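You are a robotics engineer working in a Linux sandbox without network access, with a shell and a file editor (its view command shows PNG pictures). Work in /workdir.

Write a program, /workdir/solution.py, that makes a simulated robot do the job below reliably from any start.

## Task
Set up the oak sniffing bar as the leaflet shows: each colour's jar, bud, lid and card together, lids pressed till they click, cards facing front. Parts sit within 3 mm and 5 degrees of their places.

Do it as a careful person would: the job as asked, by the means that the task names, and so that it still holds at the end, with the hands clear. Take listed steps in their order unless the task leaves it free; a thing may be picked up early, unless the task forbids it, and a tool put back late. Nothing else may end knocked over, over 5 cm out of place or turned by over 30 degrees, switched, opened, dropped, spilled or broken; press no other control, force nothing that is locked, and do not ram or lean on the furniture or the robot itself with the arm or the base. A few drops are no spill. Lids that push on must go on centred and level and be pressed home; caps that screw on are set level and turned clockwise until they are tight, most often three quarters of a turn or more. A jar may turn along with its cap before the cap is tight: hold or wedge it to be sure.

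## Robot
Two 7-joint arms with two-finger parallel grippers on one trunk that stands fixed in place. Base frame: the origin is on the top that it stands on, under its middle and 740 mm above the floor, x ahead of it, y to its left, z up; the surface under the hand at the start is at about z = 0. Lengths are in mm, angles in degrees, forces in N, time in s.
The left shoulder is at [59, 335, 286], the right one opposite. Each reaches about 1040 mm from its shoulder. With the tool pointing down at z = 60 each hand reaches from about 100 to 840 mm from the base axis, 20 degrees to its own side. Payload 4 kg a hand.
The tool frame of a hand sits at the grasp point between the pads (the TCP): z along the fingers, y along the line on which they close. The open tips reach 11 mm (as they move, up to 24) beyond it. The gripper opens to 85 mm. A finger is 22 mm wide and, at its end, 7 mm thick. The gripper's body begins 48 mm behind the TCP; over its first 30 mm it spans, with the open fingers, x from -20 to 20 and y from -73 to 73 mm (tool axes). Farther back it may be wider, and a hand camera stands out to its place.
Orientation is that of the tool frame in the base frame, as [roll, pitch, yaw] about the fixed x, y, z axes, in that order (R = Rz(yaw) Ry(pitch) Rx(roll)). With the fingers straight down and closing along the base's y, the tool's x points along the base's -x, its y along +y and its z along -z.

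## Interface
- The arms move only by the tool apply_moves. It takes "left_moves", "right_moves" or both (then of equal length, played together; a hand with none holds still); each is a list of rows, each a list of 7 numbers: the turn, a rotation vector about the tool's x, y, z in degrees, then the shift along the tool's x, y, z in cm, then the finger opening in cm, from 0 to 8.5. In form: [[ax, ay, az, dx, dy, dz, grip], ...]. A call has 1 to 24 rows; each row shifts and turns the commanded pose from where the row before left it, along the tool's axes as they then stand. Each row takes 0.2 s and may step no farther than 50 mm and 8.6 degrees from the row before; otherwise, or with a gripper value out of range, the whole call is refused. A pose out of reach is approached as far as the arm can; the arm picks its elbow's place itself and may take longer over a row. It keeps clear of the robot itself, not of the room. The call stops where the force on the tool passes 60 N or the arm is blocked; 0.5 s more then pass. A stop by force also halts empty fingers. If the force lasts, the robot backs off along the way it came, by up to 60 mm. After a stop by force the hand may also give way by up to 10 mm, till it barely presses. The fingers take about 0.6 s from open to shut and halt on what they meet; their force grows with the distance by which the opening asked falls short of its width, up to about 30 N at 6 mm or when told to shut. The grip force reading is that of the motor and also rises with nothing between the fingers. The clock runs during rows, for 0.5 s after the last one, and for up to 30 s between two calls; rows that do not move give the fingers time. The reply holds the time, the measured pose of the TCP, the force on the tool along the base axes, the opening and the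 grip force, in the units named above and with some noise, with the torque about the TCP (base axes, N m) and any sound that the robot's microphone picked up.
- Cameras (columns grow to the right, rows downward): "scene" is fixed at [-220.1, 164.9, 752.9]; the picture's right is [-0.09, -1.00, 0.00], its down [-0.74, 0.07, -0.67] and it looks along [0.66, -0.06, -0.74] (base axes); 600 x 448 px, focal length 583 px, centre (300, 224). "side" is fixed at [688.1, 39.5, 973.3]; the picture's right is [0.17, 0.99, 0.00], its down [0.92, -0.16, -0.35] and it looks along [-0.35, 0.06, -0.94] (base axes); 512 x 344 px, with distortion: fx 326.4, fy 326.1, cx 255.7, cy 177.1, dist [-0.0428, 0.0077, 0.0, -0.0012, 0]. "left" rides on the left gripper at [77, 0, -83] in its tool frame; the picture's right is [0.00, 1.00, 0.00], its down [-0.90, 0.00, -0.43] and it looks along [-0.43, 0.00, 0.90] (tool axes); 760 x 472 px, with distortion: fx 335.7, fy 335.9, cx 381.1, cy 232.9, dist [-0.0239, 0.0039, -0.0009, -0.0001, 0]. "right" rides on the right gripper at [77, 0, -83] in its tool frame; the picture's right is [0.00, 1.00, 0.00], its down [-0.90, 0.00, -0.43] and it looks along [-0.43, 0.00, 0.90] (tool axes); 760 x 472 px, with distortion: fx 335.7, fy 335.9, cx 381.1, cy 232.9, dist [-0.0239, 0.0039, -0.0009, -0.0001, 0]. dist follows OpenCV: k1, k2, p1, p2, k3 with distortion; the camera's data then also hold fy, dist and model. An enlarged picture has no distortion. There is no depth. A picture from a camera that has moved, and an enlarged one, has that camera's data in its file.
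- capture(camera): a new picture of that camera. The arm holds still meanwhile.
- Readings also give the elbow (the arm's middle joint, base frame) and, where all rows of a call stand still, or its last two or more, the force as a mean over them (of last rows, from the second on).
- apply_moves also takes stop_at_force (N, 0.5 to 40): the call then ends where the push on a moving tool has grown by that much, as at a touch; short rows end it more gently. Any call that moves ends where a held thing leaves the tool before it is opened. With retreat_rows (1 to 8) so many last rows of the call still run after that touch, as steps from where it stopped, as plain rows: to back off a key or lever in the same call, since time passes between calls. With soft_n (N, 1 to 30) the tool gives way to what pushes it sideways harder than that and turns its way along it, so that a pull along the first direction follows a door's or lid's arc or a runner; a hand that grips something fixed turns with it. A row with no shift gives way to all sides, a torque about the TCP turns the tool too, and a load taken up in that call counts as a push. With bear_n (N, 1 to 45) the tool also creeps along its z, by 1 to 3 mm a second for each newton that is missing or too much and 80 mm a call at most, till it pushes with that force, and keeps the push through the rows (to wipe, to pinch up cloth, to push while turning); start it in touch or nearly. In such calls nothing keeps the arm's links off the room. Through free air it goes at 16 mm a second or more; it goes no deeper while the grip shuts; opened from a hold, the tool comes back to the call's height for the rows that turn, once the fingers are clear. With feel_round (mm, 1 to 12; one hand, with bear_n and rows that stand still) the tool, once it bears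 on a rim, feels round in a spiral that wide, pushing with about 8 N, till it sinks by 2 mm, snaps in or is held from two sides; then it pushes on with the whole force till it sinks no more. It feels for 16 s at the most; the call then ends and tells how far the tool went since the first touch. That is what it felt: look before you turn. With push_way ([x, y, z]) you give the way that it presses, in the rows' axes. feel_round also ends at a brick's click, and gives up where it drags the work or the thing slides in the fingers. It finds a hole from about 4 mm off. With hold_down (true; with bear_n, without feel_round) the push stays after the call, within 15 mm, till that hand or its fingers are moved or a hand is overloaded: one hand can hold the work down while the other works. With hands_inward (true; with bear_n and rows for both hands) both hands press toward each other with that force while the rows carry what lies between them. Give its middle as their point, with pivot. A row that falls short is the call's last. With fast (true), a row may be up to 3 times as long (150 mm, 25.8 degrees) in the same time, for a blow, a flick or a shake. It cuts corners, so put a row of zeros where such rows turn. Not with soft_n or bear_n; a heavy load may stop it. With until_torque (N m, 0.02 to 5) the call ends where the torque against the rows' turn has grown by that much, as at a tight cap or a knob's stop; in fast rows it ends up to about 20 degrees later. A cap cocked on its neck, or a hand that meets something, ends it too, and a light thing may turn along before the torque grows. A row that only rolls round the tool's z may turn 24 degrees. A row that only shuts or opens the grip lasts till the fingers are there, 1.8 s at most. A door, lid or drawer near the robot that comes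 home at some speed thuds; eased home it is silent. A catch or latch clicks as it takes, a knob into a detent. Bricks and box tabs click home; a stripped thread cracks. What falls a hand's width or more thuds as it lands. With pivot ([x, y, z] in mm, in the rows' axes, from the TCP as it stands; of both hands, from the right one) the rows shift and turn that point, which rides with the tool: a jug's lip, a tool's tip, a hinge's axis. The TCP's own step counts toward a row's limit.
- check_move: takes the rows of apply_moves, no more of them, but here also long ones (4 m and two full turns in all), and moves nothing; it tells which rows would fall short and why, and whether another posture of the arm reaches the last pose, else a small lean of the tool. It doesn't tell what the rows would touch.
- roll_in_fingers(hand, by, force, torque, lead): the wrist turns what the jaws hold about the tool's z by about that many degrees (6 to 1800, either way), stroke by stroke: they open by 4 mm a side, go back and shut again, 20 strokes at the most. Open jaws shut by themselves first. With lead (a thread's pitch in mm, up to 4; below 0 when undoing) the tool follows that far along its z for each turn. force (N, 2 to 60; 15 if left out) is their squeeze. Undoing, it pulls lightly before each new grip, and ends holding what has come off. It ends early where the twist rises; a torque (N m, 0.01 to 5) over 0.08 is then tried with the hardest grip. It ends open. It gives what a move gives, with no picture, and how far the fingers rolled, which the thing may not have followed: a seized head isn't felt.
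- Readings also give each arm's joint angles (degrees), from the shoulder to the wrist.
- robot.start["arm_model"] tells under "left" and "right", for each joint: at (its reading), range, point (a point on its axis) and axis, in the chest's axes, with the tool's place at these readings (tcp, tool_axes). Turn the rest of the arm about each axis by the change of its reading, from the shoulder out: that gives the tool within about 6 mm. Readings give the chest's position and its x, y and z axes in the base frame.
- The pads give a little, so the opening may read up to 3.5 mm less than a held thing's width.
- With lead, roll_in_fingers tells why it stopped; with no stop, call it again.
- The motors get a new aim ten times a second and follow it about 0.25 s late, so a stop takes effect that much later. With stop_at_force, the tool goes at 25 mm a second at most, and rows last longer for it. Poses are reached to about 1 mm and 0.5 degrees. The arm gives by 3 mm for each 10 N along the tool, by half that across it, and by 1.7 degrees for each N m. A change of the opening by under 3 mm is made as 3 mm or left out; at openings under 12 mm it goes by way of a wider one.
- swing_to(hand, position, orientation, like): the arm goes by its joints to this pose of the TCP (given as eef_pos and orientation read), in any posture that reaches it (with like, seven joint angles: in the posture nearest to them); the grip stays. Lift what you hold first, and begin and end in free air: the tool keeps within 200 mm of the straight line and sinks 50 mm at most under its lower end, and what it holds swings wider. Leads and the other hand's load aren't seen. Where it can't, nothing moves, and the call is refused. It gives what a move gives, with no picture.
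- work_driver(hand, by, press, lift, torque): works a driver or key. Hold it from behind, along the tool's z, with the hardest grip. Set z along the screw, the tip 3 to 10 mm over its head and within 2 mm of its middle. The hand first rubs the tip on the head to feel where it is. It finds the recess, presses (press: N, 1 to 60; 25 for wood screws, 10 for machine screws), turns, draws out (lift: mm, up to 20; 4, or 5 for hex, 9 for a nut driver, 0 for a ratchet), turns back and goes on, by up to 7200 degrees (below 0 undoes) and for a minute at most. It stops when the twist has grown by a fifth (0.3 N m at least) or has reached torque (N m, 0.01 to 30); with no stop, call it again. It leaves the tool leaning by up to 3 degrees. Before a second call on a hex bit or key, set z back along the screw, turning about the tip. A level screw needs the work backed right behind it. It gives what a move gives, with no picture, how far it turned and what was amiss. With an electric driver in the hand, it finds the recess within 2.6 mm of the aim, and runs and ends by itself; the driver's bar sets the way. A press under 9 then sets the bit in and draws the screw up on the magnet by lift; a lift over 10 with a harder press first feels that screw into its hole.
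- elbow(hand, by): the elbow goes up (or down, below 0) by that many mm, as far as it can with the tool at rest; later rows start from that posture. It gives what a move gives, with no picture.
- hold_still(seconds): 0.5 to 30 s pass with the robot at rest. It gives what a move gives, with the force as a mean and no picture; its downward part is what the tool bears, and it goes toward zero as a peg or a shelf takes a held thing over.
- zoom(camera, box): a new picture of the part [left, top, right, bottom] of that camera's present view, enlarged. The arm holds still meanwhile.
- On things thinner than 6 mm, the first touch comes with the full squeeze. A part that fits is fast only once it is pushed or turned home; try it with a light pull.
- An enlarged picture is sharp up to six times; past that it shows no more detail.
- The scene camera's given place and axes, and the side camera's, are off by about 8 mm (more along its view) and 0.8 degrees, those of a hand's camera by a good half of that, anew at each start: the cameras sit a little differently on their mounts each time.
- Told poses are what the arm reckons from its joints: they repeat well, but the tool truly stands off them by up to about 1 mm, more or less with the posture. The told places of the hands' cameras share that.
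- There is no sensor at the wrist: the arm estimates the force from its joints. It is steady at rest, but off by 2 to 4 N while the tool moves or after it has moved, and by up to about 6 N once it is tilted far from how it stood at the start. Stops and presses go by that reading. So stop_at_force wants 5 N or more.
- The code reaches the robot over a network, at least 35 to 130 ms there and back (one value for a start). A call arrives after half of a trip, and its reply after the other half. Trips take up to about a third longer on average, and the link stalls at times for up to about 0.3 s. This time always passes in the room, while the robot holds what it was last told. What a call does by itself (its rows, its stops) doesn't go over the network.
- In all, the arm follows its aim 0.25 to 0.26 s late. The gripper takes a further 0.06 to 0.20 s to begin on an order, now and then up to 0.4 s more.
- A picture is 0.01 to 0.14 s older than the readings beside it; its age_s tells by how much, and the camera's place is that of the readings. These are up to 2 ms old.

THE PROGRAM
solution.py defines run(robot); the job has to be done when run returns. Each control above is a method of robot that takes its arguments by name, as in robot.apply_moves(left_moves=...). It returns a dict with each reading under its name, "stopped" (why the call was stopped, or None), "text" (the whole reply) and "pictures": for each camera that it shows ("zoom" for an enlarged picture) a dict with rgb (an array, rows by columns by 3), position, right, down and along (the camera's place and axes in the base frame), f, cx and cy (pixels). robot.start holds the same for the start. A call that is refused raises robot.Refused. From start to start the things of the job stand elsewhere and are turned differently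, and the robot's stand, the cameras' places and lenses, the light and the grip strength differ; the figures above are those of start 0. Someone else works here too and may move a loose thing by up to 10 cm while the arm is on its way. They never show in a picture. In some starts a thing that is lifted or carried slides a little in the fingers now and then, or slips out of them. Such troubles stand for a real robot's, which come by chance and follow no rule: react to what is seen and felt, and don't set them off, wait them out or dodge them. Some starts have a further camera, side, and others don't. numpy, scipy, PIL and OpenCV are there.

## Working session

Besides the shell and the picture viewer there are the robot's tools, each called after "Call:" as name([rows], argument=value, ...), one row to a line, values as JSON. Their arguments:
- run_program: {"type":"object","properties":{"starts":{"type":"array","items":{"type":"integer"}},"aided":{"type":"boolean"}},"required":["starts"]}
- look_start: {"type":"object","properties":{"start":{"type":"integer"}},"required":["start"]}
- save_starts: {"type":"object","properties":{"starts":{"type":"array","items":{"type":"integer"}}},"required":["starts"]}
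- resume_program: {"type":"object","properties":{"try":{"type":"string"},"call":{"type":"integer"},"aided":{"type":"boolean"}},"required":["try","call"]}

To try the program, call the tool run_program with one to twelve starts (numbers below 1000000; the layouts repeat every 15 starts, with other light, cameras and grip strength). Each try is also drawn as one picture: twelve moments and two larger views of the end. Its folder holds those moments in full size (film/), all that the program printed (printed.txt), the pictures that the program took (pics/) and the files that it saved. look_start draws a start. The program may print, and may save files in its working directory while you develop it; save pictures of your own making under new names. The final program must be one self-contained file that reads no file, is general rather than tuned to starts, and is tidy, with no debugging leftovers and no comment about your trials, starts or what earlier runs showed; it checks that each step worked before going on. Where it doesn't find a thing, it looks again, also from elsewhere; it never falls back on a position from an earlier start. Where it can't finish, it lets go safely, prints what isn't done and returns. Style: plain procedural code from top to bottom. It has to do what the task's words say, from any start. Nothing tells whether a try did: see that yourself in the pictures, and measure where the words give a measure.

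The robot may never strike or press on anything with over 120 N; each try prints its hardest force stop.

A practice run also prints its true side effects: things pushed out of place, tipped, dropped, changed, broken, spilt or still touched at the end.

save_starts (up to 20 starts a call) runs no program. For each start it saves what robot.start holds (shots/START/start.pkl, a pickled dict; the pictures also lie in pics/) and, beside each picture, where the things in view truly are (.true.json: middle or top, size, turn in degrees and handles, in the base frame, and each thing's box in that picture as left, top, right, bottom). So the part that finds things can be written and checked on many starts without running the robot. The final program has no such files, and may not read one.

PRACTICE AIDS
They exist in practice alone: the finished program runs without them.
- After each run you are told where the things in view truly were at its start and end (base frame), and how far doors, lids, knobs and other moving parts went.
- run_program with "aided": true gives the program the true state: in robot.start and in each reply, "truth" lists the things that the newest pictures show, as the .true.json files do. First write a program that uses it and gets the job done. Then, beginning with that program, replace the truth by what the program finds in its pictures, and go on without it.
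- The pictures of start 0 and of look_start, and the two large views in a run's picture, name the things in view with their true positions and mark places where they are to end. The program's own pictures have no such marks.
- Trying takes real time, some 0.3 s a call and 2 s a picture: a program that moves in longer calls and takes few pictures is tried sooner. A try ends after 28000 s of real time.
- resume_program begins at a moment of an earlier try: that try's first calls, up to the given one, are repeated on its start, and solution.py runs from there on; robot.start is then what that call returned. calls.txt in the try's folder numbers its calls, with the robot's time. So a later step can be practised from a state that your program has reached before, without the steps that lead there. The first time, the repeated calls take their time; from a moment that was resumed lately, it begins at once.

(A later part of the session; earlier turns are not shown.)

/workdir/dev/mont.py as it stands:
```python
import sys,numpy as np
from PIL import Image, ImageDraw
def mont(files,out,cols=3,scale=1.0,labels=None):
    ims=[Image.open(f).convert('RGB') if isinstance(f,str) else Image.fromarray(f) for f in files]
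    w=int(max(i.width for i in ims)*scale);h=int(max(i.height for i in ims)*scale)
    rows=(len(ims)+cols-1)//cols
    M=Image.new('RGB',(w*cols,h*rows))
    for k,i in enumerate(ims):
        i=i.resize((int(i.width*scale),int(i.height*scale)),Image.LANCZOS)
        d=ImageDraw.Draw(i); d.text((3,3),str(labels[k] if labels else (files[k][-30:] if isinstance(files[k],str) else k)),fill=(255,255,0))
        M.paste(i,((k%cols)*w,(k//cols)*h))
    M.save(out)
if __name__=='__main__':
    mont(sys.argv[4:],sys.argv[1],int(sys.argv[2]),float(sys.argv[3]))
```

```bash
cd /workdir; cat dev/p3a_view.py dev/p3b_find.py dev/p3c_fit.py
```

```text
# ---------------------------------------------------------------- pictures

def band(values, low, high, blur):
    return np.clip(np.minimum(values - low, high - values) / (2 * blur) + 0.5, 0, 1)


def balanced(rgb):
    """The picture divided by the colour of its grey surfaces."""
    for limit in (0.3, 0.15, 0.1):
        few = rgb[::4, ::4].reshape(-1, 3)
        value = few.max(1)
        grey = (np.ptp(few, axis=1) < limit * value) & (value > 0.4 * np.percentile(value, 90))
        if grey.any():
            rgb = rgb / np.median(few[grey], axis=0)
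    return rgb


def tint_maps(rgb):
    """How much each pixel looks like each of the tints."""
    hue, saturation, value = cv2.split(cv2.cvtColor(rgb, cv2.COLOR_RGB2HSV))
    return np.dstack([band(hue, *hues, 2) * band(saturation, *saturations, 0.07) * band(value, least, 99, 0.04)
                      for hues, saturations, least, _ in TINTS.values()])


def view_of(picture, hand):
    """A picture without distortion, with its camera as it was told."""
    lens = np.array([[picture["f"], 0, picture["cx"] - 0.5], [0, picture.get("fy", picture["f"]), picture["cy"] - 0.5],
                     [0, 0, 1]])
    rgb = picture["rgb"]
    if "dist" in picture:
        rgb = cv2.undistort(rgb, lens, np.array(picture["dist"]))
    soft = cv2.GaussianBlur(balanced(rgb.astype(np.float32)), (0, 0), 0.8)
    told = pose_of(picture["position"], np.array([picture["right"], picture["down"], picture["along"]]).T)
    return SimpleNamespace(soft=soft, tints=tint_maps(soft), lens=lens, told=told, hand=hand)


def camera(view):
    return compose(view.told, S.mount[view.hand])


def pixels(view, local):
    """Where points of the camera's frame lie in the picture."""
    return local[..., :2] / np.maximum(local[..., 2:], 1) * view.lens[[0, 1], [0, 1]] + view.lens[:2, 2]


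def project(view, points):
    return pixels(view, to_local(camera(view), points))


# ---------------------------------------------------------------- finding things

def frame(x, y, z, half_x, half_y, step):
    """Points round a level rectangle."""
    xs, ys = (np.linspace(-half, half, int(2 * half / step) + 2) for half in (half_x, half_y))
    return np.vstack([lattice(xs, (-half_y, half_y), [z]), lattice((-half_x, half_x), ys[1:-1], [z])]) + (x, y, 0)


def on_leaflet(points):
    """Points of the leaflet's sloping face, from their places across and up the sheet."""
    return to_world(pose(0, -96.5, 0, 0, 0, 63), points)


def pattern(kind, colour):
    """Groups of points on and round a thing, each with a tint that speaks for it or against it, and a weight."""
    if kind == "bar":
        return [(frame(station(c), -49, 27, 31, 6.5, 14), c, 0.17) for c in COLOURS] + [
            (lattice(np.linspace(-143, 143, 7), (-30, 12, 55), [26]), "oak", 0.5), (frame(0, 0, 13, 170, 82, 50), "oak", -0.5)]
    if kind == "leaflet":
        drawings = np.linspace((-178, 206, 0), (-114, 192, 0), 6), np.linspace((-75, 68, 0), (25, 38, 0), 6)
        paper = lattice(np.linspace(-190, 190, 9), (18, 150), [0]), lattice((-105, 200), (50, 90), [0])
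        return [(on_leaflet(frame(126, 68, 0, 62, 21, 21)), "amber", 0.4), (on_leaflet(np.vstack(drawings)), "amber", 0.4),
                (on_leaflet(lattice((-52, -42), (108, 120), [0])), "green", 0.1),
                (on_leaflet(lattice((14, 26), (80, 92), [0])), "purple", 0.1), (on_leaflet(np.vstack(paper)), "oak", -1)]
    if kind == "holder":
        around = frame(0, 0, 13, 62, 66, 20)
        return [(frame(0, 0, 26, 42, 46, 15), "oak", 0.7), (around, "oak", -0.7), (around, "white", 0.3)]
    if kind == "jar":
        return [(np.vstack([circle(6, 12, 4), circle(20, 12, 12)]), colour, 1), (circle(38, 14), colour, -1)]
    if kind == "lid":
        return [(np.vstack([circle(19, 14, 12), circle(25.5, 14, 12)]), colour, 1),
                (circle(6, 13, 6), colour, -0.5), (circle(35, 9), colour, -0.7)]
    if kind == "bud":
        tint = "amber" if colour == "orange" else colour
        inner, outer = circle(1, 10, 16) * (13.5, 8, 1), circle(1, 10, 24) * (20, 14, 1)
        return [(np.vstack([inner * (0.4, 0.4, 1), inner]), tint, 1), (outer, tint, -0.6),
                (circle(27, 10), tint, -0.4), (circle(30, 10), "oak", -0.3)]
    return [(lattice(np.linspace(-32, 32, 9), [-1.4], (90, 112)), colour, 0.6),
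            (lattice((-32.5, 32.5), [-1.4], np.linspace(70, 110, 5)), colour, 0.4),
            (lattice(np.linspace(-32, 32, 9), [-1.4], [122]), colour, -0.6),
            (lattice((-39, 39), [-1.4], np.linspace(70, 110, 5)), colour, -0.6)]


def unhidden(view, kind, colour):
    """The view's tints, blank where other things lie that could be taken for this one."""
    tints = view.tints.copy()
    ignore = [(kind, colour), ("robot", None)] + [(k, c) for k in SEATS for c in COLOURS if colour not in (c, None)]
    for middle, half, radius in solids(ignore):
        corners = lattice(*[(-h, h) for h in half])[:, None] + circle(radius + 3, 0, 8)
        outline = project(view, to_world(middle, corners.reshape(-1, 3))).clip(-9000, 9000).astype(np.int32)
        blank = cv2.fillConvexPoly(np.zeros(tints.shape[:2], np.uint8), cv2.convexHull(outline), 1)
        tints[blank > 0] = 0
    return tints


def scores(view, tints, groups, places):
    """How well each of many level places [x, y, z, yaw] agrees with the view; 1 is the best."""
    eye, total = camera(view), 0
    cos, sin = np.cos(np.radians(places[:, 3:])), np.sin(np.radians(places[:, 3:]))
    for points, tint, weight in groups:
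        x, y, z = points.T
        world = np.dstack([x * cos - y * sin, x * sin + y * cos, z + 0 * cos]) + places[:, None, :3]
        uv = pixels(view, to_local(eye, world)).astype(np.float32)
        total = total + weight * cv2.remap(tints[..., list(TINTS).index(tint)], uv, None, cv2.INTER_LINEAR).mean(1)
    return total


def locate(view, kind, colour, z, near=(300, 0), reach=680, ruled_out=()):
    """The best score for a thing in the view, away from the places that are ruled out, and its pose there."""
    groups, tints, eye = pattern(kind, colour), unhidden(view, kind, colour), camera(view)
    step, turns, _ = SEARCH[kind]
    guesses = []
    for points, tint, _ in groups[:3 if kind == "bar" else 1]:
        rows, columns = np.nonzero(tints[::2, ::2, list(TINTS).index(tint)] > 0.5)
        rays = np.c_[2 * columns, 2 * rows, np.ones(len(rows))] @ np.linalg.inv(view.lens).T @ axes(eye).T
        spots = eye[:3] + rays * (z + points[0, 2] - eye[2]) / np.minimum(rays[:, 2:], -0.01)
        spots = np.unique(np.round(spots[:, :2] / step), axis=0) * step
        for yaw in turns:
            middles = spots - to_world(pose(0, 0, 0, yaw), points[0])[:2]
            guesses.append(np.c_[middles, np.tile((z, yaw), (len(middles), 1))])
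    places = np.vstack(guesses)
    places = places[np.linalg.norm(places[:, :2] - near[:2], axis=1) < reach]
    for other in ruled_out:
        places = places[np.linalg.norm(places[:, :2] - other[:2], axis=1) > 100]
    if kind == "card":
        bearing = np.degrees(np.arctan2(eye[1] - places[:, 1], eye[0] - places[:, 0]))
        places = places[np.abs(wrap(bearing - places[:, 3] + 90)) < 70]
    if not len(places):
        return 0, None
    moves = lattice(*[(-1, 0, 1)] * 3) @ [[step, 0, 0, 0], [0, step, 0, 0], [0, 0, 0, turns.step * (len(turns) > 1)]]
    for shrink in (2, 3, 5, 8, 14, 0):
        values = np.concatenate([scores(view, tints, groups, part) for part in np.array_split(places, len(places) // 9000 + 1)])
        places = places[np.argsort(-values)[:40]]
        if shrink:
            places = np.unique((places[:, None] + moves / shrink).reshape(-1, 4), axis=0)
    return values.max(), pose(*places[0])


# ---------------------------------------------------------------- measuring by edges

def path(corners, step=4):
    """Points along straight lines through the corners."""
    corners = np.array(corners, float)
    pieces = [np.linspace(a, b, int(np.linalg.norm(b - a) / step) + 2)[:-1] for a, b in zip(corners, corners[1:])]
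    return np.vstack(pieces + [corners[-1:]])


def sides(x, y, z, half_x, half_y):
    """The four sides of a level rectangle, anticlockwise from its front."""
    corners = np.array([(-1, -1, 0), (1, -1, 0), (1, 1, 0), (-1, 1, 0)]) * (half_x, half_y, 0) + (x, y, z)
    return [path([a, b]) for a, b in zip(corners, np.roll(corners, -1, 0))]


def arc(radius, z, middle, half):
    a = np.radians(middle + np.linspace(-half, half, int(abs(half) / 3) + 2))
    return np.c_[radius * np.cos(a), radius * np.sin(a), np.full(len(a), z)]


def edges(kind, colour, eye):
    """Lines where a tint ends, for an eye in the thing's frame; seen from above, the tint is on their left."""
    if kind == "bar":
        far = eye[1] > -62, eye[0] < 150, eye[1] < 62, eye[0] > -150
        outline = [(side, "oak") for side, sharp in zip(sides(0, 0, BAR_TOP, 150, 62), far) if sharp]
        return outline + [(side, c) for c in COLOURS for side in sides(station(c), -49, 26.8, 34, 9)]
    if kind == "card":
        x = 35 if eye[0] > 0 else -35
        front, back = (path([(x, y, 2), (x, y, 115), (-x, y, 115)], 3)[::1 if x * y > 0 else -1] for y in (-1.4, 1.4))
        ends = [path([(end, -0.8, z), (end, 0.8, z)], 0.15)[::end // 35] for end, z in ((x, 0), (x, 115), (-x, 115))]
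        return [(line, "white") for line in [front, *ends, back][:5 if eye[1] < 5 else 4]]
    if kind == "bud":
        radii, middle = np.array([16.5, 10, 9.5]), (0, 0, 9.5)
        x, y, z = (eye - middle) / radii
        facing = pose(0, 0, 0, *np.degrees([np.arctan2(y, x), np.arctan2(np.hypot(x, y), z)]))
        return [(to_world(facing, arc(1, 0.1, 0, 180)) * radii + middle, "amber" if colour == "orange" else colour)]
    near = np.degrees(np.arctan2(eye[1], eye[0]))
    wall = np.degrees(np.arccos(28 / max(np.hypot(*eye[:2]), 30))) - 3
    if kind == "jar":
        return [(arc(24.8, 1.5, near, wall), colour), (arc(23.9, 19.7, near + 180, 75), colour),
                (arc(22, 52, near, 40), colour)]
    return [(arc(27.8, 0, near, wall), colour), (arc(27.9, 14.2, near + 180, 175 - wall), colour),
            (arc(17.7, 14.7, near, -60), colour)]


def sample(picture, uv):
    return cv2.remap(picture, uv.astype(np.float32), None, cv2.INTER_LINEAR)


def edge_points(view, place, kind, colour):
    """For each edge: its points in the thing's frame, the outward normals in the picture, and its tint."""
    for line, tint in edges(kind, colour, to_local(place, camera(view)[:3])):
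        along = np.diff(project(view, to_world(place, line)), axis=0)
        normals = along[:, ::-1] * (-1, 1) / (np.linalg.norm(along, axis=1, keepdims=True) + 1e-9)
        points = (line[1:] + line[:-1]) / 2
        shown = (to_world(place, points)[:, 2] > BAR_TOP + 3) | (kind != "card")
        if shown.any():
            yield points[shown], normals[shown], tint


def drops(view, uv, normals, tint):
    """How steeply the tint falls off along the normals, and whether it is there on the inner side."""
    fall = (sample(view.soft, uv - normals) - sample(view.soft, uv + normals)) @ TINTS[tint][3]
    within = np.all((uv > 8) & (uv < np.array(view.soft.shape[1::-1]) - 8), axis=-1)
    return np.maximum(fall, 0), within & (sample(view.tints[..., list(TINTS).index(tint)], uv - 2 * normals) > 0.3)


def align(view, kind, colour, place, shifts):
    """The place, shifted by that one of the shifts which lays its edges best on those of the view."""
    total, eye = 0, camera(view)
    for points, normals, tint in edge_points(view, place, kind, colour):
        uv = pixels(view, to_local(eye, to_world(place, points + shifts[:, None])))
        fall, valid = drops(view, uv, normals, tint)
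        total = total + (np.sqrt(np.minimum(fall, 0.5)) * valid).sum(1)
    return compose(place, pose(*shifts[total.argmax()]))


def trace(view, place, kind, colour, reach):
    """Looks across a thing's edges; tells points of them, where they are seen, the normals there, and weights."""
    found, offsets = [], np.arange(-reach - 2, reach + 2.1, 0.5)
    for points, normals, tint in edge_points(view, place, kind, colour):
        uv = project(view, to_world(place, points))
        fall, valid = drops(view, uv[:, None] + offsets[:, None] * normals[:, None], normals[:, None], tint)
        best = (fall * valid * (3 - np.abs(offsets) / reach))[:, 4:-4].argmax(1)[:, None] + np.arange(9)
        fall, valid = np.take_along_axis(fall, best, 1), np.take_along_axis(valid, best, 1)
        peak = np.maximum(fall - fall.max(1, keepdims=True) / 2, 1e-9)
        seen = uv + normals * np.average(offsets[best], axis=1, weights=peak)[:, None]
        found.append(np.c_[points, seen, normals, np.clip(fall[:, 4] / 0.04 - 1, 0, 1) * valid[:, 4]])
    found = np.vstack(found)
    return np.split(found[found[:, 7] > 0], (3, 5, 7), axis=1)


def fit(views, kind, colour, place, spread, reaches=(5, 3, 2), mount_spread=(0,) * 6):
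    """The pose near a place whose edges agree best with the views, and how many points of them agree.

    The spreads tell how far the pose, in its own frame, and the camera's mount may be off.
    """
    spreads = np.r_[spread, mount_spread].astype(float)
    scale, mount = np.diag(spreads)[spreads > 0], S.mount[views[0].hand]

    def moved(values):
        change = values @ scale
        S.mount[views[0].hand] = mount + change[6:]
        return compose(place, change[:6])

    def misses(values):
        now = moved(values)
        return np.concatenate([((project(view, to_world(now, points)) - seen) * normals * weights).sum(1) / reach
                               for view, (points, seen, normals, weights) in zip(views, traces)])

    def costs(values):
        miss = misses(values)
        return np.r_[np.sign(miss) * np.sqrt(np.log1p((5 * miss) ** 2)), values]

    values = np.zeros(len(scale))
    for reach in reaches:
        traces = [trace(view, moved(values), kind, colour, reach) for view in views]
        values = least_squares(costs, values, ftol=1e-4, max_nfev=20).x
    return moved(values), np.sum(np.abs(misses(values)) < 0.4)
```

```bash
cd /workdir; cat dev/p3d_look.py
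```

```text
# ---------------------------------------------------------------- looking

def look(hand):
    return view_of(command("capture", camera=hand)["pictures"][hand], hand)


def look_closer(view, place):
    """An enlarged view of the part of a view round a place."""
    u, v = np.clip(project(view, place[:3]), 90, np.array(view.soft.shape[1::-1]) - 90).astype(int).tolist()
    return view_of(command("zoom", camera=view.hand, box=[u - 90, v - 90, u + 90, v + 90])["pictures"]["zoom"], view.hand)


def look_down(place, height, yaws=range(0, 360, 30)):
    """A list with a view from above the place; it is empty if no hand gets there."""
    try:
        return [look(approach([pose(*place[:2], height, yaw) for yaw in yaws], 85, 0, [])[0])]
    except Trouble:
        return []


def look_round(lookouts):
    """Yields views of the table from those lookouts that the hands can reach."""
    for hand in usable_hands():
        for x, y, z, yaw in lookouts:
            if travel(hand, pose(x, SIDE[hand] * y, z, SIDE[hand] * yaw)):
                yield look(hand)


def sightings(views, kind, colour, z, ruled_out=()):
    """The poses at which the views show a thing, first the one on which they agree best."""
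    enough = SEARCH[kind][2]
    found = [locate(view, kind, colour, z, ruled_out=ruled_out) for view in views]
    found = [(score, place) for score, place in found if score > 0.8 * enough]
    votes = [(score + sum(s * s for s, p in found if np.linalg.norm((p - place)[:2]) < 30), place)
             for score, place in found if score > enough]
    return [place for _, place in sorted(votes, key=lambda vote: -vote[0])]


def find(views, kind, colour, z=0):
    """Finds a thing in the views, and adds views from other lookouts for as long as it is not seen."""
    more = look_round(MORE_LOOKOUTS + LOOKOUTS)
    while not (seen := sightings(views, kind, colour, z)):
        if (view := next(more, None)) is None:
            raise Trouble(f"no view shows the {kind}")
        views.append(view)
    S.places[kind, colour] = seen[0]


def look_at_front(place):
    return look_down(compose(place, pose(0, -70)), 230, place[3] + np.array([90, 70, 110, 50, 130]))


def round_the_holder(views):
    """Yields views from all sides of one thing after another that looks like the card holder, and from other lookouts."""
    visited = []
    for lookouts in ([], MORE_LOOKOUTS, [], [], LOOKOUTS, []):
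        for place in sightings(views, "holder", None, 0, visited)[:1]:
            visited.append(place)
            for turn in (0, 180, 90, 270):
                yield from look_at_front(place + pose(0, 0, 0, turn))
        yield from look_round(lookouts)


def find_cards(views):
    """Finds the cards in their holder by their printed fronts; one that is seen tells from where to look at all."""
    colours = [colour for colour in COLOURS if ("card", colour) not in S.done]
    for thing in [("holder", None)] + [("card", colour) for colour in colours]:
        S.places.pop(thing, None)
    more = round_the_holder(views)
    while not (seen := [place for c in colours for place in sightings(views, "card", c, CARD_IN_HOLDER)]):
        if (view := next(more, None)) is None:
            raise Trouble("no view shows the cards")
        views.append(view)
    views += look_at_front(seen[0])
    for colour in colours:
        find(views, "card", colour, CARD_IN_HOLDER)
    S.places["holder", None] = pose(*np.mean([S.places["card", c][:2] for c in colours], axis=0), 0, seen[0][3])


def calibrate(hand):
    """Finds how the hand's camera sits on its mount, from views of the bar with the hand turned and shifted."""
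    bar, views = S.places["bar", None], []
    for x, z, turns in ((0, 320, (-90, 90)), (-85, 170, (120, 0, -120)), (85, 170, (-120, 0, 120))):
        for turn in turns:
            above = to_world(bar, (x, -25, z))
            if travel(hand, pose(*above, 180 + polar(hand, above)[1] + turn)):
                views.append(look(hand))
    if len(views) < 3:
        raise Trouble(f"the {hand} hand cannot look at the bar")
    bar = max((locate(view, "bar", None, 0) for view in views[:2]), key=lambda found: found[0])[1]
    for some in (views[:2], views):
        bar, agreeing = fit(some, "bar", None, bar, (10, 10, 0, 3, 0, 0), (20, 14, 10, 6, 4), (5, 5, 8, 0.5, 0.5, 0.5))
    if agreeing < 100 * len(views):
        raise Trouble(f"the {hand} camera's views of the bar do not agree")
    S.places["bar", None] = bar


def survey():
    for hand in SIDE:
        lift(hand, 430 - hand_pose(hand)[2], 40)
    for hand in SIDE:
        unwind(hand)
    views = list(look_round(LOOKOUTS))
    find(views, "bar", None)
    find(views, "leaflet", None)
    for hand in usable_hands():
        calibrate(hand)
    find(views, "leaflet", None)
    find_cards(views)
    for kind, z in (("lid", 0), ("jar", 0), ("bud", TRAY_FLOOR)):
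        for colour in COLOURS:
            find(views, kind, colour, z)


def measure(view, kind, colour, place, reach):
    """The exact pose of a part that stands within so many mm of the place, or None."""
    shifts = np.arange(-reach, reach + 0.1, 0.75)
    if kind == "bud":
        score, place = locate(view, kind, colour, place[2], place, reach)
        if score < 0.75:
            return None
        return fit([view], kind, colour, place, (3, 3, 0, 10, 0, 0), (9, 9))[0]
    if kind == "card":
        place = align(view, kind, colour, place, lattice([0], shifts, [0]))
        place, agreeing = fit([view], kind, colour, place, (3, 5, 0, 3, 0, 3), (14, 8, 4, 3, 2))
    else:
        place = align(view, kind, colour, place, lattice(shifts, shifts, [0]))
        place, agreeing = fit([view], kind, colour, place, (3, 3, 0, 0, 0, 0))
    return place if agreeing >= AGREEING[kind] else None


def spot(view, kind, colour):
    """Measures a loose part at its last place, or where the view shows it now."""
    last = S.places[kind, colour]
    place = measure(view, kind, colour, last, 14)
    if place is None and kind != "card":
        score, place = locate(view, kind, colour, last[2], last, 130)
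        place = measure(view, kind, colour, place, 40) if score > 0.5 else None
    if place is None:
        raise Trouble("it is not where it was")
    if kind in ROUND:
        place[3] = last[3]
    elif kind == "bud":
        place[3] = last[3] + wrap(2 * (place[3] - last[3])) / 2
    else:
        place[:2] = to_world(place, (0, 0, 10))[:2]
    return pose(*place[:4])


def refit_bar(view):
    """Measures the bar in a close view, which also takes up the arm's own error in this posture."""
    place, agreeing = fit([view], "bar", None, S.places["bar", None] * (1, 1, 0, 1, 0, 0), (2, 2, 0.5, 0.7, 0.2, 0.2),
                          (12, 8, 5, 3, 2))
    if agreeing < AGREEING["bar"]:
        find([], "bar", None)
        raise Trouble("the bar has moved")
    S.places["bar", None] = place


def refit_load(view, colour):
    """Measures how the held part sits in the fingers, starting from how it was taken."""
    kind, now = S.load[view.hand][0], hand_pose(view.hand)
    place = compose(now, S.first_grasp)
    if kind == "card":
        place, agreeing = fit([view], kind, colour, place, (2, 0.5, 1.5, 0.5, 0.5, 0.5), (16, 8, 4, 3, 2))
    else:
        place = compose(place, pose(0, 0, 0, now[3] - place[3]))
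        place = align(view, kind, colour, place, lattice(np.arange(-6, 6.1, 0.5), (-1, 0, 1), np.arange(-9, 4, 0.5)))
        place, agreeing = fit([view], kind, colour, place, (3, 1, 3, 0, 0.5, 0))
    if agreeing >= AGREEING[kind]:
        S.load[view.hand] = kind, compose(inverse(now), place)


def roughness(view, colour, height, fine, coarse):
    """Points at a height above a jar's floor, in the frame of the bud's seat, and how rough the view is there."""
    grid = np.arange(-24, 24.1, 0.4)
    points = lattice(grid, grid, [height]).reshape(len(grid), len(grid), 3)
    patch = np.log(sample(view.soft, project(view, to_world(seat("bud", colour), points))).sum(2) + 0.05)
    return points, np.abs(cv2.GaussianBlur(patch, (0, 0), fine) - cv2.GaussianBlur(patch, (0, 0), coarse))


def oval(points, half_x, half_y):
    """Below 1 for points within a level oval."""
    return np.hypot(points[..., 0] / half_x, points[..., 1] / half_y)


def holds_bud(view, colour):
    """Tells a bud in its jar from the jar's smooth floor by its rough surface."""
    points, rough = roughness(view, colour, 14, 1.5, 5)
    return np.median(rough[oval(points, 13, 8) < 1]) > 0.018


def bud_in_jar(view, colour):
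    """The pose of the oval that best covers what is rough on a jar's floor, in the frame of the bud's seat."""
    points, rough = roughness(view, colour, 15, 0.5, 1.5)
    rough = cv2.morphologyEx(rough, cv2.MORPH_CLOSE, cv2.getStructuringElement(cv2.MORPH_ELLIPSE, (7, 7)))
    floor = oval(points, 18.7, 18.7) < 1
    level = np.sqrt(np.prod(np.percentile(rough[floor], (30, 75))))
    votes, found = (np.minimum(rough / level, 2) - 1) * floor, []
    for yaw in range(-90, 90):
        outline = band(oval(to_local(pose(0, 0, 0, yaw), points), 16.7, 10.5), -1, 1, 0.13)
        sums = cv2.filter2D(votes, -1, outline, borderType=cv2.BORDER_CONSTANT)
        found.append((sums.max(), *points.reshape(-1, 3)[sums.argmax(), :2], 0, yaw))
    return pose(*max(found)[1:])


def top_offset(view, colour):
    """How far the white top edge of a card in its slot stands behind the slot's middle."""
    slot = seat("card", colour)
    along, across = np.arange(4, 33, 2) * np.sign(to_local(slot, camera(view)[:3])[0]), np.arange(-14, 12, 0.25)
    points = to_world(slot, lattice(along, across, [HEIGHT["card"]])).reshape(len(along), len(across), 3)
    white = np.percentile(sample(view.soft, project(view, points)).min(2), 10, axis=0)
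    rise = white[6:] - white[:-6]
    return across[rise.argmax() + 3] + WIDTH["card"] / 2 if rise.max() > 0.25 else np.inf


def find_again(kind, colour):
    """Looks for a part in its seat, round the place where the hand last was, and then all over the table."""
    views = look_down(hand_pose(S.active), 260)
    if kind == "card":
        return find_cards(views + list(look_round(LOOKOUTS)))
    for view in look_down(seat(kind, colour), 150):
        refit_bar(view)
        if kind == "bud" and holds_bud(view, colour):
            return S.done.add((kind, colour))
        if kind in ROUND and (place := measure(view, kind, colour, seat(kind, colour), 12)) is not None:
            S.places[kind, colour] = place
            return
    find(views, kind, colour)
```

```bash
cd /workdir; cat dev/p4_steps.py; cat dev/hook.py dev/spy.py
```

```text
# ---------------------------------------------------------------- taking a part

def tips_below(opening, pitch):
    """How far the lowest corner of the fingertips lies below the TCP."""
    return finger_reach(opening) * np.cos(np.radians(pitch)) + 11 * abs(np.sin(np.radians(pitch)))


def grasps(kind, place):
    """Hand poses that hold a thing standing at this place."""
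    turns = range(0, 360, 15) if kind in ROUND else (0, 180)
    tips = [pose(0, 0, max(TIP_HEIGHT[kind], 2.5 + 11 * abs(np.sin(np.radians(pitch)))), turn, pitch)
            for pitch in (0, 10, 20, 30, -10) for turn in turns]
    return [compose(compose(place, tip), pose(0, 0, finger_reach(WIDTH[kind]))) for tip in tips]


def holds(hand, kind):
    """Whether the fingers bear on a part; a bud is held too lightly for that to be felt on the way."""
    return kind == "bud" or abs(reading(hand, "finger_gap") - WIDTH[kind]) < 3 and reading(hand, "finger_force") > 0.3


def check_hold(hand):
    if not holds(hand, S.load[hand][0]):
        raise Trouble("it has slipped out of the fingers")


def reach_for(kind, colour):
    """Brings an open hand right over a part, and follows it if it was moved; tells the hand and its pose for the grip."""
    part = kind, colour
    ignore = [(kind, other) for other in COLOURS] if kind == "card" else [part]
    for _ in range(5):
        place = S.places[part]
        hands = [hand for hand in usable_hands() if polar(hand, seat(*part))[0] > 255]
        hand, goal = approach(grasps(kind, place), OPEN[kind], 90, ignore, hands)
        grasp = compose(inverse(goal), place)
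        for _ in range(2):
            S.places[part] = spot(look(hand), kind, colour)
            if np.linalg.norm((S.places[part] - place)[:3]) > 12 or abs(wrap(S.places[part][3] - place[3])) > 20:
                break
            goal = compose(S.places[part], inverse(grasp))
            settle(hand, raised(goal, HEIGHT[kind] - TIP_HEIGHT[kind] + 16))
        else:
            return hand, goal
    raise Trouble("it does not stay in its place")


def feel_ground(hand, goal):
    """Lowers the open fingers on both sides of a bud until they touch; tells the height of what it lies on."""
    lower(hand, goal[2] - 14, 6, 3)
    ground = hand_pose(hand)[2] - tips_below(S.opening[hand], goal[4])
    return ground + TRAY_FLOOR - TRAY_RIM if abs(ground - TRAY_RIM) < 2 else ground


def keeps_hold(hand):
    """Raises a pinched bud a little and waits; tells whether the fingers still bear on it."""
    shift(hand, raised(hand_pose(hand), 5), 3)
    command("hold_still", seconds=3)
    return reading(hand, "finger_force") > 0.45


def pinch(hand, ground):
    """Lines a bud up without squeezing it, and grips it a little tighter each time until it holds; tells the hand's pose.

    Once a bud has slipped out of the grip on its shoulders, buds are taken by their sides.
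    """
    goal, (height, widest, narrowest) = hand_pose(hand), S.bud_grip
    shift(hand, raised(goal, 4.5), 4)
    set_opening(hand, 28, 24.8, 27.2, 24, 27.2, 23.2, 26.4, 22.4, 26)
    lean = abs(goal[4]) / (12 if S.bud_grip == BY_SHOULDERS else 6)
    goal[2] = ground + height - lean + tips_below(widest, goal[4])
    settle(hand, goal, across=1, up=0.3)
    for opening in np.arange(widest, narrowest, -0.125):
        set_opening(hand, opening + 3.2, opening)
        if reading(hand, "finger_force") > 1.15 or opening < narrowest + 0.13:
            grip = hand_pose(hand)
            if keeps_hold(hand):
                return grip
            if S.bud_grip == BY_SHOULDERS:
                break
            shift(hand, goal, 2)
            set_opening(hand, 26)
            settle(hand, goal, across=1, up=0.3)
    S.bud_grip = BY_SIDES
    raise Trouble("it slips out of the fingers")


def fetch(kind, colour):
    """Picks a part up; tells with which hand."""
    hand, goal = reach_for(kind, colour)
    place = S.places[kind, colour]
    if kind == "bud":
        ground = feel_ground(hand, goal)
        if ground > place[2] + 7:
            S.awkward.append((hand, goal))
            raise Trouble("the fingers met something")
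        if abs(ground - place[2]) > 2:
            place[2] = ground
            lift(hand, 30)
            hand, goal = reach_for(kind, colour)
            place, ground = S.places[kind, colour], feel_ground(hand, goal)
        place[2] = ground
        S.origin = pinch(hand, ground)
    else:
        if lower(hand, goal[2], 8) > 3:
            S.awkward.append((hand, goal))
            raise Trouble("the fingers met something")
        set_opening(hand, 0)
        if not holds(hand, kind):
            raise Trouble("the grip missed")
        S.origin = hand_pose(hand)
    S.first_grasp = compose(inverse(S.origin), place)
    if kind == "bud":
        S.first_grasp[[1, 3]] = 0, 180 * round(S.first_grasp[3] / 180)
    S.load[hand] = kind, S.first_grasp
    del S.places[kind, colour]
    lift(hand, 40)
    check_hold(hand)
    return hand


# ---------------------------------------------------------------- setting a part in

def aim(hand, kind, colour, height):
    """Brings the held part to so much above its seat, by pictures that show both; tells the hand's pose at the seat."""
    for _ in range(5):
        check_hold(hand)
        view = look(hand)
        refit_bar(view)
        if kind != "bud":
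            refit_load(view, colour)
        now, target = compose(hand_pose(hand), S.load[hand][1]), seat(kind, colour)
        if kind in ROUND:
            target[3] = now[3]
        elif kind == "bud":
            target[3] += 180 * round(wrap(now[3] - target[3]) / 180)
        goal = compose(target, inverse(S.load[hand][1]))
        error = raised(target, height) - now
        if np.hypot(*error[:2]) < 0.6 and abs(error[2]) < 3 and abs(wrap(error[3])) < 0.5:
            break
        settle(hand, raised(goal, height), S.load[hand][1][:3], 0.4)
    return goal


def carry(hand, kind, colour):
    turns = range(0, 360, 15) if kind in ROUND else (0, 180) if kind == "bud" else (0,)
    options = [compose(seat(kind, colour) + pose(0, 0, 0, turn), inverse(S.load[hand][1])) for turn in turns]
    approach(options, WIDTH[kind], ENTRY[kind] + 45, [(other, colour) for other in SEATS], [hand])


def insert(hand, kind, colour):
    """Lowers the held part onto its seat, at last by feeling round for the way in; tells the hand's pose there."""
    for feel in (False, False, True, True, True):
        goal = aim(hand, kind, colour, ENTRY[kind] + 8)
        if lower(hand, goal[2] - 4, 8, 3) > 4 + ENTRY[kind] / 2 and feel:
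            play(hand, [[0] * 7] * 2, bear_n=6, feel_round=3)
        check_hold(hand)
        if (left := hand_pose(hand)[2] - goal[2]) < ENTRY[kind] / 2:
            return raised(goal, left)
        lift(hand, 10)
    raise Trouble("it does not go in")


def insert_bud(hand, colour):
    """Lowers a bud to just above the jar's floor, or as far as the fingers fit in; tells the hand's pose there."""
    for _ in range(5):
        goal = raised(aim(hand, "bud", colour, ENTRY["bud"] + 8), 1.1)
        if S.bud_grip == BY_SIDES:
            goal[2] = JAR_RIM - 4.5 + tips_below(S.opening[hand], goal[4])
        if lower(hand, goal[2] + 2, 8, 3) < 4:
            return goal
        lift(hand, 10)
    raise Trouble("it does not go in")


def let_go_of_bud(hand, grip):
    """The jar leaves the fingers little room to open, so they narrow again once they are off the bud."""
    settle(hand, grip, across=0.7, up=0.4)
    set_opening(hand, S.opening[hand] + 3.2)
    lift(hand, 3.5)
    set_opening(hand, S.opening[hand] - 3.2)


def let_go_of_card(hand, colour, grip, back):
    """Rests a card against the back of its slot with a slight lean, and eases the grip before it opens."""
    slot = seat("card", colour)
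    leaning = compose(compose(slot, pose(0, back, 0, 0, 0, -1)), compose(inverse(slot), grip))
    shift(hand, raised(leaning, 3), 3)
    shift(hand, leaning, 1.5)
    set_opening(hand, 1.9)
    shift(hand, raised(leaning, -0.6), 1.5)
    set_opening(hand, 30)
    S.checked -= {("card", other) for other in COLOURS}


def put(hand, kind, colour):
    carry(hand, kind, colour)
    grip = insert_bud(hand, colour) if kind == "bud" else insert(hand, kind, colour)
    S.load[hand], S.places[kind, colour] = None, seat(kind, colour)
    if kind == "card":
        let_go_of_card(hand, colour, grip, 0.4)
    elif kind == "bud":
        let_go_of_bud(hand, grip)
    else:
        set_opening(hand, OPEN[kind])
    lift(hand, 60)


def over_jar(colour, aside, height):
    """Upright poses of a shut hand, turned along the bar, with its fingertips so high above a jar's floor."""
    tips = pose(aside, 0, height + finger_reach(0))
    return [compose(seat("bud", colour) + pose(0, 0, 0, turn), tips) for turn in (0, 180)]


def slide_bud(colour, place, depth):
    """Bears lightly on a bud with the shut fingertips, and slides it from this place in its jar to the middle."""
    hand, goal = approach(over_jar(colour, 0, HEIGHT["bud"] - depth), 0, 45, [(other, colour) for other in SEATS])
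    offset = pose(*axes(seat("bud", colour))[:2] @ place[:3])
    start = goal + offset / max(oval(place, *ROOM_IN_JAR), 1)
    settle(hand, raised(start, 20))
    if lower(hand, start[2] + 4, 6, 3) < 3:
        shift(hand, start, 0.7)
    else:
        start[2] = hand_pose(hand)[2]
    shift(hand, start - offset - pose(0, 0, 0, np.clip(place[3], -30, 30)), 1)
    lift(hand, 25, 5)


def centre_bud(colour):
    """Looks into a jar from above, and slides the bud, a little more firmly each time, until it lies in the middle."""
    for depth in np.arange(1.4, 3, 0.25):
        view = look(approach(over_jar(colour, 55, 56), 0, 0, [])[0])
        refit_bar(view)
        place = bud_in_jar(look_closer(view, seat("bud", colour)), colour)
        if np.hypot(*place[:2]) < 1.7 and abs(place[3]) < 3.5:
            return S.checked.add(("bud", colour))
        slide_bud(colour, place, depth)
    raise Trouble("it does not stay in the middle of its jar")


def straighten(colour):
    """Looks at a card in its slot from the front, and stands it up anew for as long as it tips over."""
    hand, grip = approach(grasps("card", seat("card", colour)), 30, 45, [("card", colour)])
    grasp = compose(inverse(grip), seat("card", colour))
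    for back in (0.8, 1.3, 0, 0.4) * 4:
        shift(hand, compose(compose(seat("card", colour), pose(0, -18, 40)), inverse(grasp)))
        view = look(hand)
        refit_bar(view)
        if abs(top_offset(view, colour)) < 4.6:
            return S.checked.add(("card", colour))
        grip = compose(seat("card", colour), inverse(grasp))
        settle(hand, raised(grip, 35))
        if lower(hand, grip[2], 8) > 3:
            raise Trouble("the fingers met something")
        set_opening(hand, 0)
        if not holds(hand, "card"):
            S.done.remove(("card", colour))
            raise Trouble("it is not in its slot")
        let_go_of_card(hand, colour, raised(grip, hand_pose(hand)[2] - grip[2]), back)
        lift(hand, 40)
    raise Trouble("it does not stay upright")


def sits(view, kind, colour):
    """Tells whether a jar or a lid is in the middle of its seat."""
    place = measure(view, kind, colour, seat(kind, colour), 12)
    if place is None:
        raise Trouble("it is not seen in its seat")
    S.places[kind, colour] = place
    return np.hypot(*to_local(seat(kind, colour), place[:3])[:2]) < 2.3


def press(colour):
    """Presses a lid down with both fingertips, harder each time, until it clicks."""
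    options = [seat("lid", colour) + pose(0, 0, 16 + finger_reach(38), turn) for turn in range(0, 360, 15)]
    hand, goal = approach(options, 38, 30, [(other, colour) for other in SEATS])
    refit_bar(look(hand))
    goal[:2] = seat("lid", colour)[:2]
    settle(hand, raised(goal, 8))
    if 1 < lower(hand, goal[2] - 3, 6, 2) < 6.5:
        for force in (15, 25, 35, 45):
            if S.clicks == 0:
                play(hand, [[0, 0, 0, 0, 0, 0, 3.8]] * 5, bear_n=force)
    lift(hand, 50)
    if S.clicks == 0:
        raise Trouble("it does not click")


# ---------------------------------------------------------------- the job

def set_up(kind, colour):
    """Brings a part from where it is into its seat, and checks it there."""
    if (kind, colour) not in S.places:
        return find_again(kind, colour)
    hand = fetch(kind, colour)
    S.clicks = 0
    put(hand, kind, colour)
    view = look(hand)
    refit_bar(view)
    if kind == "bud" and not holds_bud(view, colour):
        raise Trouble("it is not seen in its jar")
    if kind in ROUND and not sits(view, kind, colour):
        return
    if kind == "lid":
        press(colour)
    del S.places[kind, colour]
    S.done.add((kind, colour))
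    if kind == "card":
        straighten(colour)


def free_hand():
    """Sets down what the hand still holds, if it can where it was taken from, opens the fingers and rises."""
    hand = S.active
    if S.load[hand] and holds(hand, S.load[hand][0]):
        kind = S.load[hand][0]
        with suppress(Trouble):
            approach([S.origin], WIDTH[kind], 40, [("holder", None), *[("card", colour) for colour in COLOURS]], [hand])
            settle(hand, raised(S.origin, 25))
        lower(hand, S.origin[2] + 2 * (kind == "bud"), 6, 3)
    if S.opening[hand] < OPEN["card"] or S.load[hand]:
        set_opening(hand, min(reading(hand, "finger_gap") + 18, 85))
    S.load[hand] = None
    lift(hand, 60)


def attempt(step, *arguments):
    """Takes a step; after a trouble it frees the hand. Tells whether the step went through."""
    try:
        step(*arguments)
        return True
    except Trouble as trouble:
        note(step.__name__, *arguments, trouble)
        S.trouble = str(trouble)
    try:
        free_hand()
    except Trouble as trouble:
        note("free", trouble)
    return False


def due(kind, colour):
    """Whether a part is still to be set up and what it rests in or covers is there."""
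    needs = {"bud": "jar", "lid": "bud"}
    return (kind, colour) not in S.done and (kind not in needs or (needs[kind], colour) in S.done)


def run(robot):
    S.robot, S.readings, S.active, S.clicks, S.trouble = robot, robot.start, "right", 0, None
    S.opening, S.load, S.mount = dict.fromkeys(SIDE, 85), dict.fromkeys(SIDE), dict.fromkeys(SIDE, pose())
    S.places, S.done, S.checked, S.awkward, S.bud_grip = {}, set(), set(), [], BY_SHOULDERS
    finish = {"bud": centre_bud, "card": straighten}
    if attempt(survey) or attempt(survey):
        for kind in SEATS:
            for colour in np.repeat(COLOURS, 8).tolist() * 2:
                if due(kind, colour) and not attempt(set_up, kind, colour):
                    S.places.pop((kind, colour), None)
            for colour in COLOURS * {"bud": 2, "card": 5}.get(kind, 0):
                if (kind, colour) in S.done - S.checked:
                    attempt(finish[kind], colour)
    attempt(park, S.active)
    for kind in SEATS:
        for colour in COLOURS:
            if (kind, colour) not in S.done:
                print(f"Not done: the {colour} {kind} is not set in (last trouble: {S.trouble})")
            elif kind in finish and (kind, colour) not in S.checked:
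                print(f"Not done: the {colour} {kind} is set in, but not seen to sit true (last trouble: {S.trouble})")


import pickle, time, inspect
np.set_printoptions(suppress=True,precision=2,linewidth=200)
LOG=[]; CALLS=[]; TRUE={}; COUNT={}
_command=command
def command(name,**a):
    r=_command(name,**a); COUNT[name]=COUNT.get(name,0)+1; COUNT['n']=COUNT.get('n',0)+1
    for t in r.get('truth') or []: TRUE[t['name']]=t
    if name in('capture','zoom'):
        p=dict(r['pictures'][a['camera'] if name=='capture' else 'zoom']); h=a['camera']
        p.update(cam=h,tag=getattr(S,'tag',''),zoom=name=='zoom',truth=dict(TRUE),n=COUNT['n'],mount=getattr(S,'mount',{}).get(h),places=dict(S.places),done=set(S.done))
        if h in SIDE: p.update(hand=hand_pose(h),gap=reading(h,'finger_gap'),load=S.load[h])
        p['jpg']=cv2.imencode('.jpg',p.pop('rgb'),[cv2.IMWRITE_JPEG_QUALITY,97,cv2.IMWRITE_JPEG_SAMPLING_FACTOR,cv2.IMWRITE_JPEG_SAMPLING_FACTOR_444])[1]
        LOG.append(p)
    h=getattr(S,'active','right'); R=S.readings
    CALLS.append('%d %s %s %s gap %.1f/%.1f ask %.1f F%s q%s %s %s %s'%(COUNT['n'],'<'.join(f.function for f in inspect.stack(0)[2:6]),h[0],hand_pose(h).round(1),reading(h,'finger_gap'),reading(h,'finger_force'),S.opening[h],reading(h,'ft_force'),[int(q) for q in reading(h,'joint angles')],(r.get('stopped') or '')[:60],r.get('heard') or '',r['text'][:150].replace('\n',' ') if name=='check_move' else ''))
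    if name=='check_move': S.why=r['text']
    elif r.get('stopped') and ('stop_at_force' not in a or 'left the' in r['stopped']) and (any(S.load.values()) or 'left the' not in r['stopped']): print('  !! stopped',COUNT['n'],r['stopped'][:70])
    if r.get('heard') not in(None,'snap'): print('  heard',COUNT['n'],r['heard'])
    return r
NAMES={'jar':'%s sniffing jar','bud':'%s bud','lid':'%s lens lid','card':'%s name card','bar':'oak jar bar','holder':'card holder','leaflet':'leaflet'}
def true_pose(kind,colour=None,T=None):
    n=NAMES[kind]; t=(T or TRUE).get(n%colour if colour else n)
    return None if t is None else pose(*t['centre'][:2],t['foot_top_z'][0],t['yaw'])
def save_log(): pickle.dump(LOG,open('log.pkl','wb')); open('trace.txt','w').write('\n'.join(CALLS))


import inspect
OUT=[]
def say(*a): OUT.append(' '.join(str(x) for x in a))
def note(*a): print('TROUBLE',COUNT['n'],*a); say('TROUBLE',COUNT['n'],*a)
def tr(k,c): return TRUE.get(NAMES[k]%c if c else NAMES[k])
def off(k,c):
    t=tr(k,c)
    if not t or true_pose('bar') is None: return None
    s=compose(true_pose('bar'),pose(station(c),*SEATS[k])); d=to_local(s,t['centre'])-[0,0,HEIGHT[k]/2]
    return d,wrap(2*(t['yaw']-s[3]))/2,t['tilt']
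def fmt(o): return '?' if o is None else '%.0f,%.0f,%.0f y%d t%d'%(*o[0],o[1],o[2])
LAST={}
def watch():
    for n,t in TRUE.items():
        o=LAST.get(n)
        if o and (np.linalg.norm(np.subtract(o['centre'],t['centre']))>3.5 or abs(wrap(o['yaw']-t['yaw']))>6) and n!=getattr(S,'cur','') and ('name card' not in n or np.linalg.norm(np.subtract(o['centre'],t['centre']))>11):
            print('  MOVED',COUNT['n'],n,'by %.0f'%np.linalg.norm(np.subtract(o['centre'],t['centre'])),'z%d t%d'%(t['centre'][2],t['tilt']))
        LAST[n]=t
_look=look
def look(hand):
    S.tag=inspect.stack()[1].function; v=_look(hand); watch(); return v
_survey=survey
def survey():
    _survey()
    for (k,c),p in S.places.items():
        t=true_pose(k,c)
        if t is not None and (np.linalg.norm((p-t)[:2])>9 or k in('bar','card') and abs(wrap(p[3]-t[3]))>5): say('  survey',k,c,(p-t)[:4].round(0))
    say('survey pictures',COUNT['capture'])
_unwind=unwind
def unwind(hand):
    if inspect.stack()[1].function!='survey': print('  unwind',COUNT['n'],inspect.stack()[2].function,hand)
    _unwind(hand)
_kh=keeps_hold
def keeps_hold(hand):
    f=reading(hand,'finger_force'); r=_kh(hand); S.info='a%.1f f%.1f p%d f%.1f'%(S.opening[hand],f,hand_pose(hand)[4],reading(hand,'finger_force')); say('grip',COUNT['n'],S.info); return r
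_fetch=fetch
def fetch(k,c):
    S.info=''; S.cur=''; h=_fetch(k,c); S.cur=NAMES[k]%c; say('fetched',k,c,h,COUNT['n']); return h
_lower=lower
def lower(hand,z,force,step=4):
    r=_lower(hand,z,force,step)
    if inspect.stack()[1].function.startswith('insert'):
        say('entry',COUNT['n'],S.load[hand][0],round(r,1))
        if S.load[hand][0]=='bud': S.info+=' f%.1f'%reading(hand,'finger_force')
        if r>=(4 if S.load[hand][0]=='bud' else 4+ENTRY[S.load[hand][0]]/2): print('  blocked',COUNT['n'],S.load[hand][0],round(r,1))
    return r
_sits=sits
def sits(v,k,c):
    r=None
    try:
        r=_sits(v,k,c); return r
    finally:
        o=off(k,c)
        if not r or o and abs(o[0]).max()>2.3: print(k,c[0],fmt(o),COUNT['n'],'' if r else 'REDO')
_holds_bud=holds_bud
def holds_bud(v,c):
    r=_holds_bud(v,c); o=off('bud',c); far=o and np.abs(o[0]).max()>25
    if r or not far or inspect.stack()[1].function=='set_up': (say if r else print)('bud',c[0],fmt(o),S.info,'' if r else 'NOT SEEN')
    return r
_bij=bud_in_jar
def bud_in_jar(v,c):
    r=_bij(v,c); LOG[-2]['tag']='top '+c; o=off('bud',c)
    S.line=getattr(S,'line','')+' [%.0f,%.0f y%d|%s]'%(r[0],r[1],r[3],'%.0f,%.0f y%d'%(o[0][0],o[0][1],o[1]) if o else '?'); return r
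_cb=centre_bud
def centre_bud(c):
    S.line=''; S.cur=NAMES['bud']%c
    try: _cb(c)
    finally: print('C',c[0],S.line,'t%d'%tr('bud',c)['tilt'] if tr('bud',c) else '')
_su=top_offset
CARDS=[]
def top_offset(v,c):
    r=_su(v,c); o=off('card',c)
    say('card',c,COUNT['n'],'%.1f'%r,fmt(o))
    CARDS.append(c[0]+'%.0f '%r if abs(r)<4.6 else c[0])
    if o and abs(r)<4.6 and o[2]>2: print('  CARD?',OUT[-1])
    return r
_run=run
def run(robot):
    for t in robot.start.get('truth',[]): TRUE[t['name']]=t
    try: _run(robot)
    finally:
        save_log(); open('said.txt','w').write('\n'.join(OUT)); print(''.join(CARDS)); print(COUNT['n'],S.readings['clock'])
```

```bash
cd /workdir; ls runs | tail -12; ls runs/075* | head -30; cat dev/off.py
```

```text
072_start46
072_start47
073_start23
074_start15
075_start18
075_start24
075_start27
075_start49
075_start50
075_start51
075_start53
075_start55
runs/075_start18:
calls.txt
film
film.png
log.pkl
pics
printed.txt
said.txt
solution.py
trace.txt

runs/075_start24:
calls.txt
film
film.png
log.pkl
pics
printed.txt
said.txt
solution.py
trace.txt

runs/075_start27:
calls.txt
film
film.png
log.pkl
pics
printed.txt
said.txt
import sys,glob,pickle; sys.path.insert(0,'/workdir/dev')
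from mont import mont
src=''.join(open(f).read() for f in sorted(glob.glob('/workdir/dev/p[1-4]*.py')))+open('/workdir/dev/hook.py').read()
exec(compile(src,'src','exec'))
def load(run):
    L=pickle.load(open(f'/workdir/runs/{run}/log.pkl','rb'))
    for p in L:
        if 'jpg' in p: p['rgb']=cv2.imdecode(p['jpg'],1)
    return L
RUNS=['020_start11','020_start13']+['021_start%d'%s for s in(0,3,8,12,28,29)]
RUNS2=['022_start1','022_start2']+['029_start%d'%s for s in(4,5,9,10,16,17)]
S.mount={h:pose() for h in SIDE}
def vw(p): return view_of(p,p['cam'])
def u8(v): return np.clip(v.soft*150,0,255).astype(np.uint8)
def draw(v,place,kind,colour,reach=3,zoom=3,box=None,extra=()):
    im=cv2.resize(u8(v),None,fx=zoom,fy=zoom,interpolation=cv2.INTER_CUBIC)
    allp=[]
    for e in edges(kind,colour,to_local(place,camera(v)[:3])):
        uv=(project(v,to_world(place,e[0]))+.5)*zoom-.5; allp.append(uv)
        for q in uv.clip(-9999,9999): cv2.circle(im,tuple(int(round(x)) for x in q),1,(0,255,255),-1)
    pts,seen,nrm,w=trace(v,place,kind,colour,reach)
    for q in (seen+.5)*zoom-.5: cv2.circle(im,tuple(int(round(x)) for x in q),1,(255,0,0),-1)
    if box:
        c=np.vstack(allp); c=((c.min(0)+c.max(0))/2); 
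        im=cv2.getRectSubPix(im,(box[0]*zoom,box[1]*zoom),tuple(float(x) for x in c))
    return im
import os
def items(L):
    for i,p in enumerate(L):
        if p['tag']=='fetch':
            H=p['hand']; best=None
            k,c=min([k for k in p['places'] if k[1] and k not in p['done']],key=lambda k:np.linalg.norm(to_local(H,p['places'][k][:3])[:2]))
            yield p,k,c
def calib(run,L=None):
    f=f'/workdir/runs/{run}/mount.pkl'
    S.places={}; S.done=set()
    if os.path.exists(f): S.mount=pickle.load(open(f,'rb')); return
    S.mount={h:pose() for h in SIDE}
    for h in SIDE:
        C=[p for p in L if p['tag'].startswith('cal') and p['cam']==h]
        V=[vw(p) for p in C]
        b=locate(V[0],'bar',None,0)[1]
        T=true_pose('bar',T=C[0]['truth']); ys=3
        if len(V)==5: b[3]=T[3]; ys=0
        b,n=fit(V[:2],'bar',None,b,(10,10,0,ys,0,0),(20,14,10,6,4),(5,5,5,.5,.5,.5))
        b,n=fit(V,'bar',None,b,(10,10,0,ys,0,0),(20,14,10,6,4,2),(5,5,5,.5,.5,.5))
    pickle.dump(S.mount,open(f,'wb'))
```

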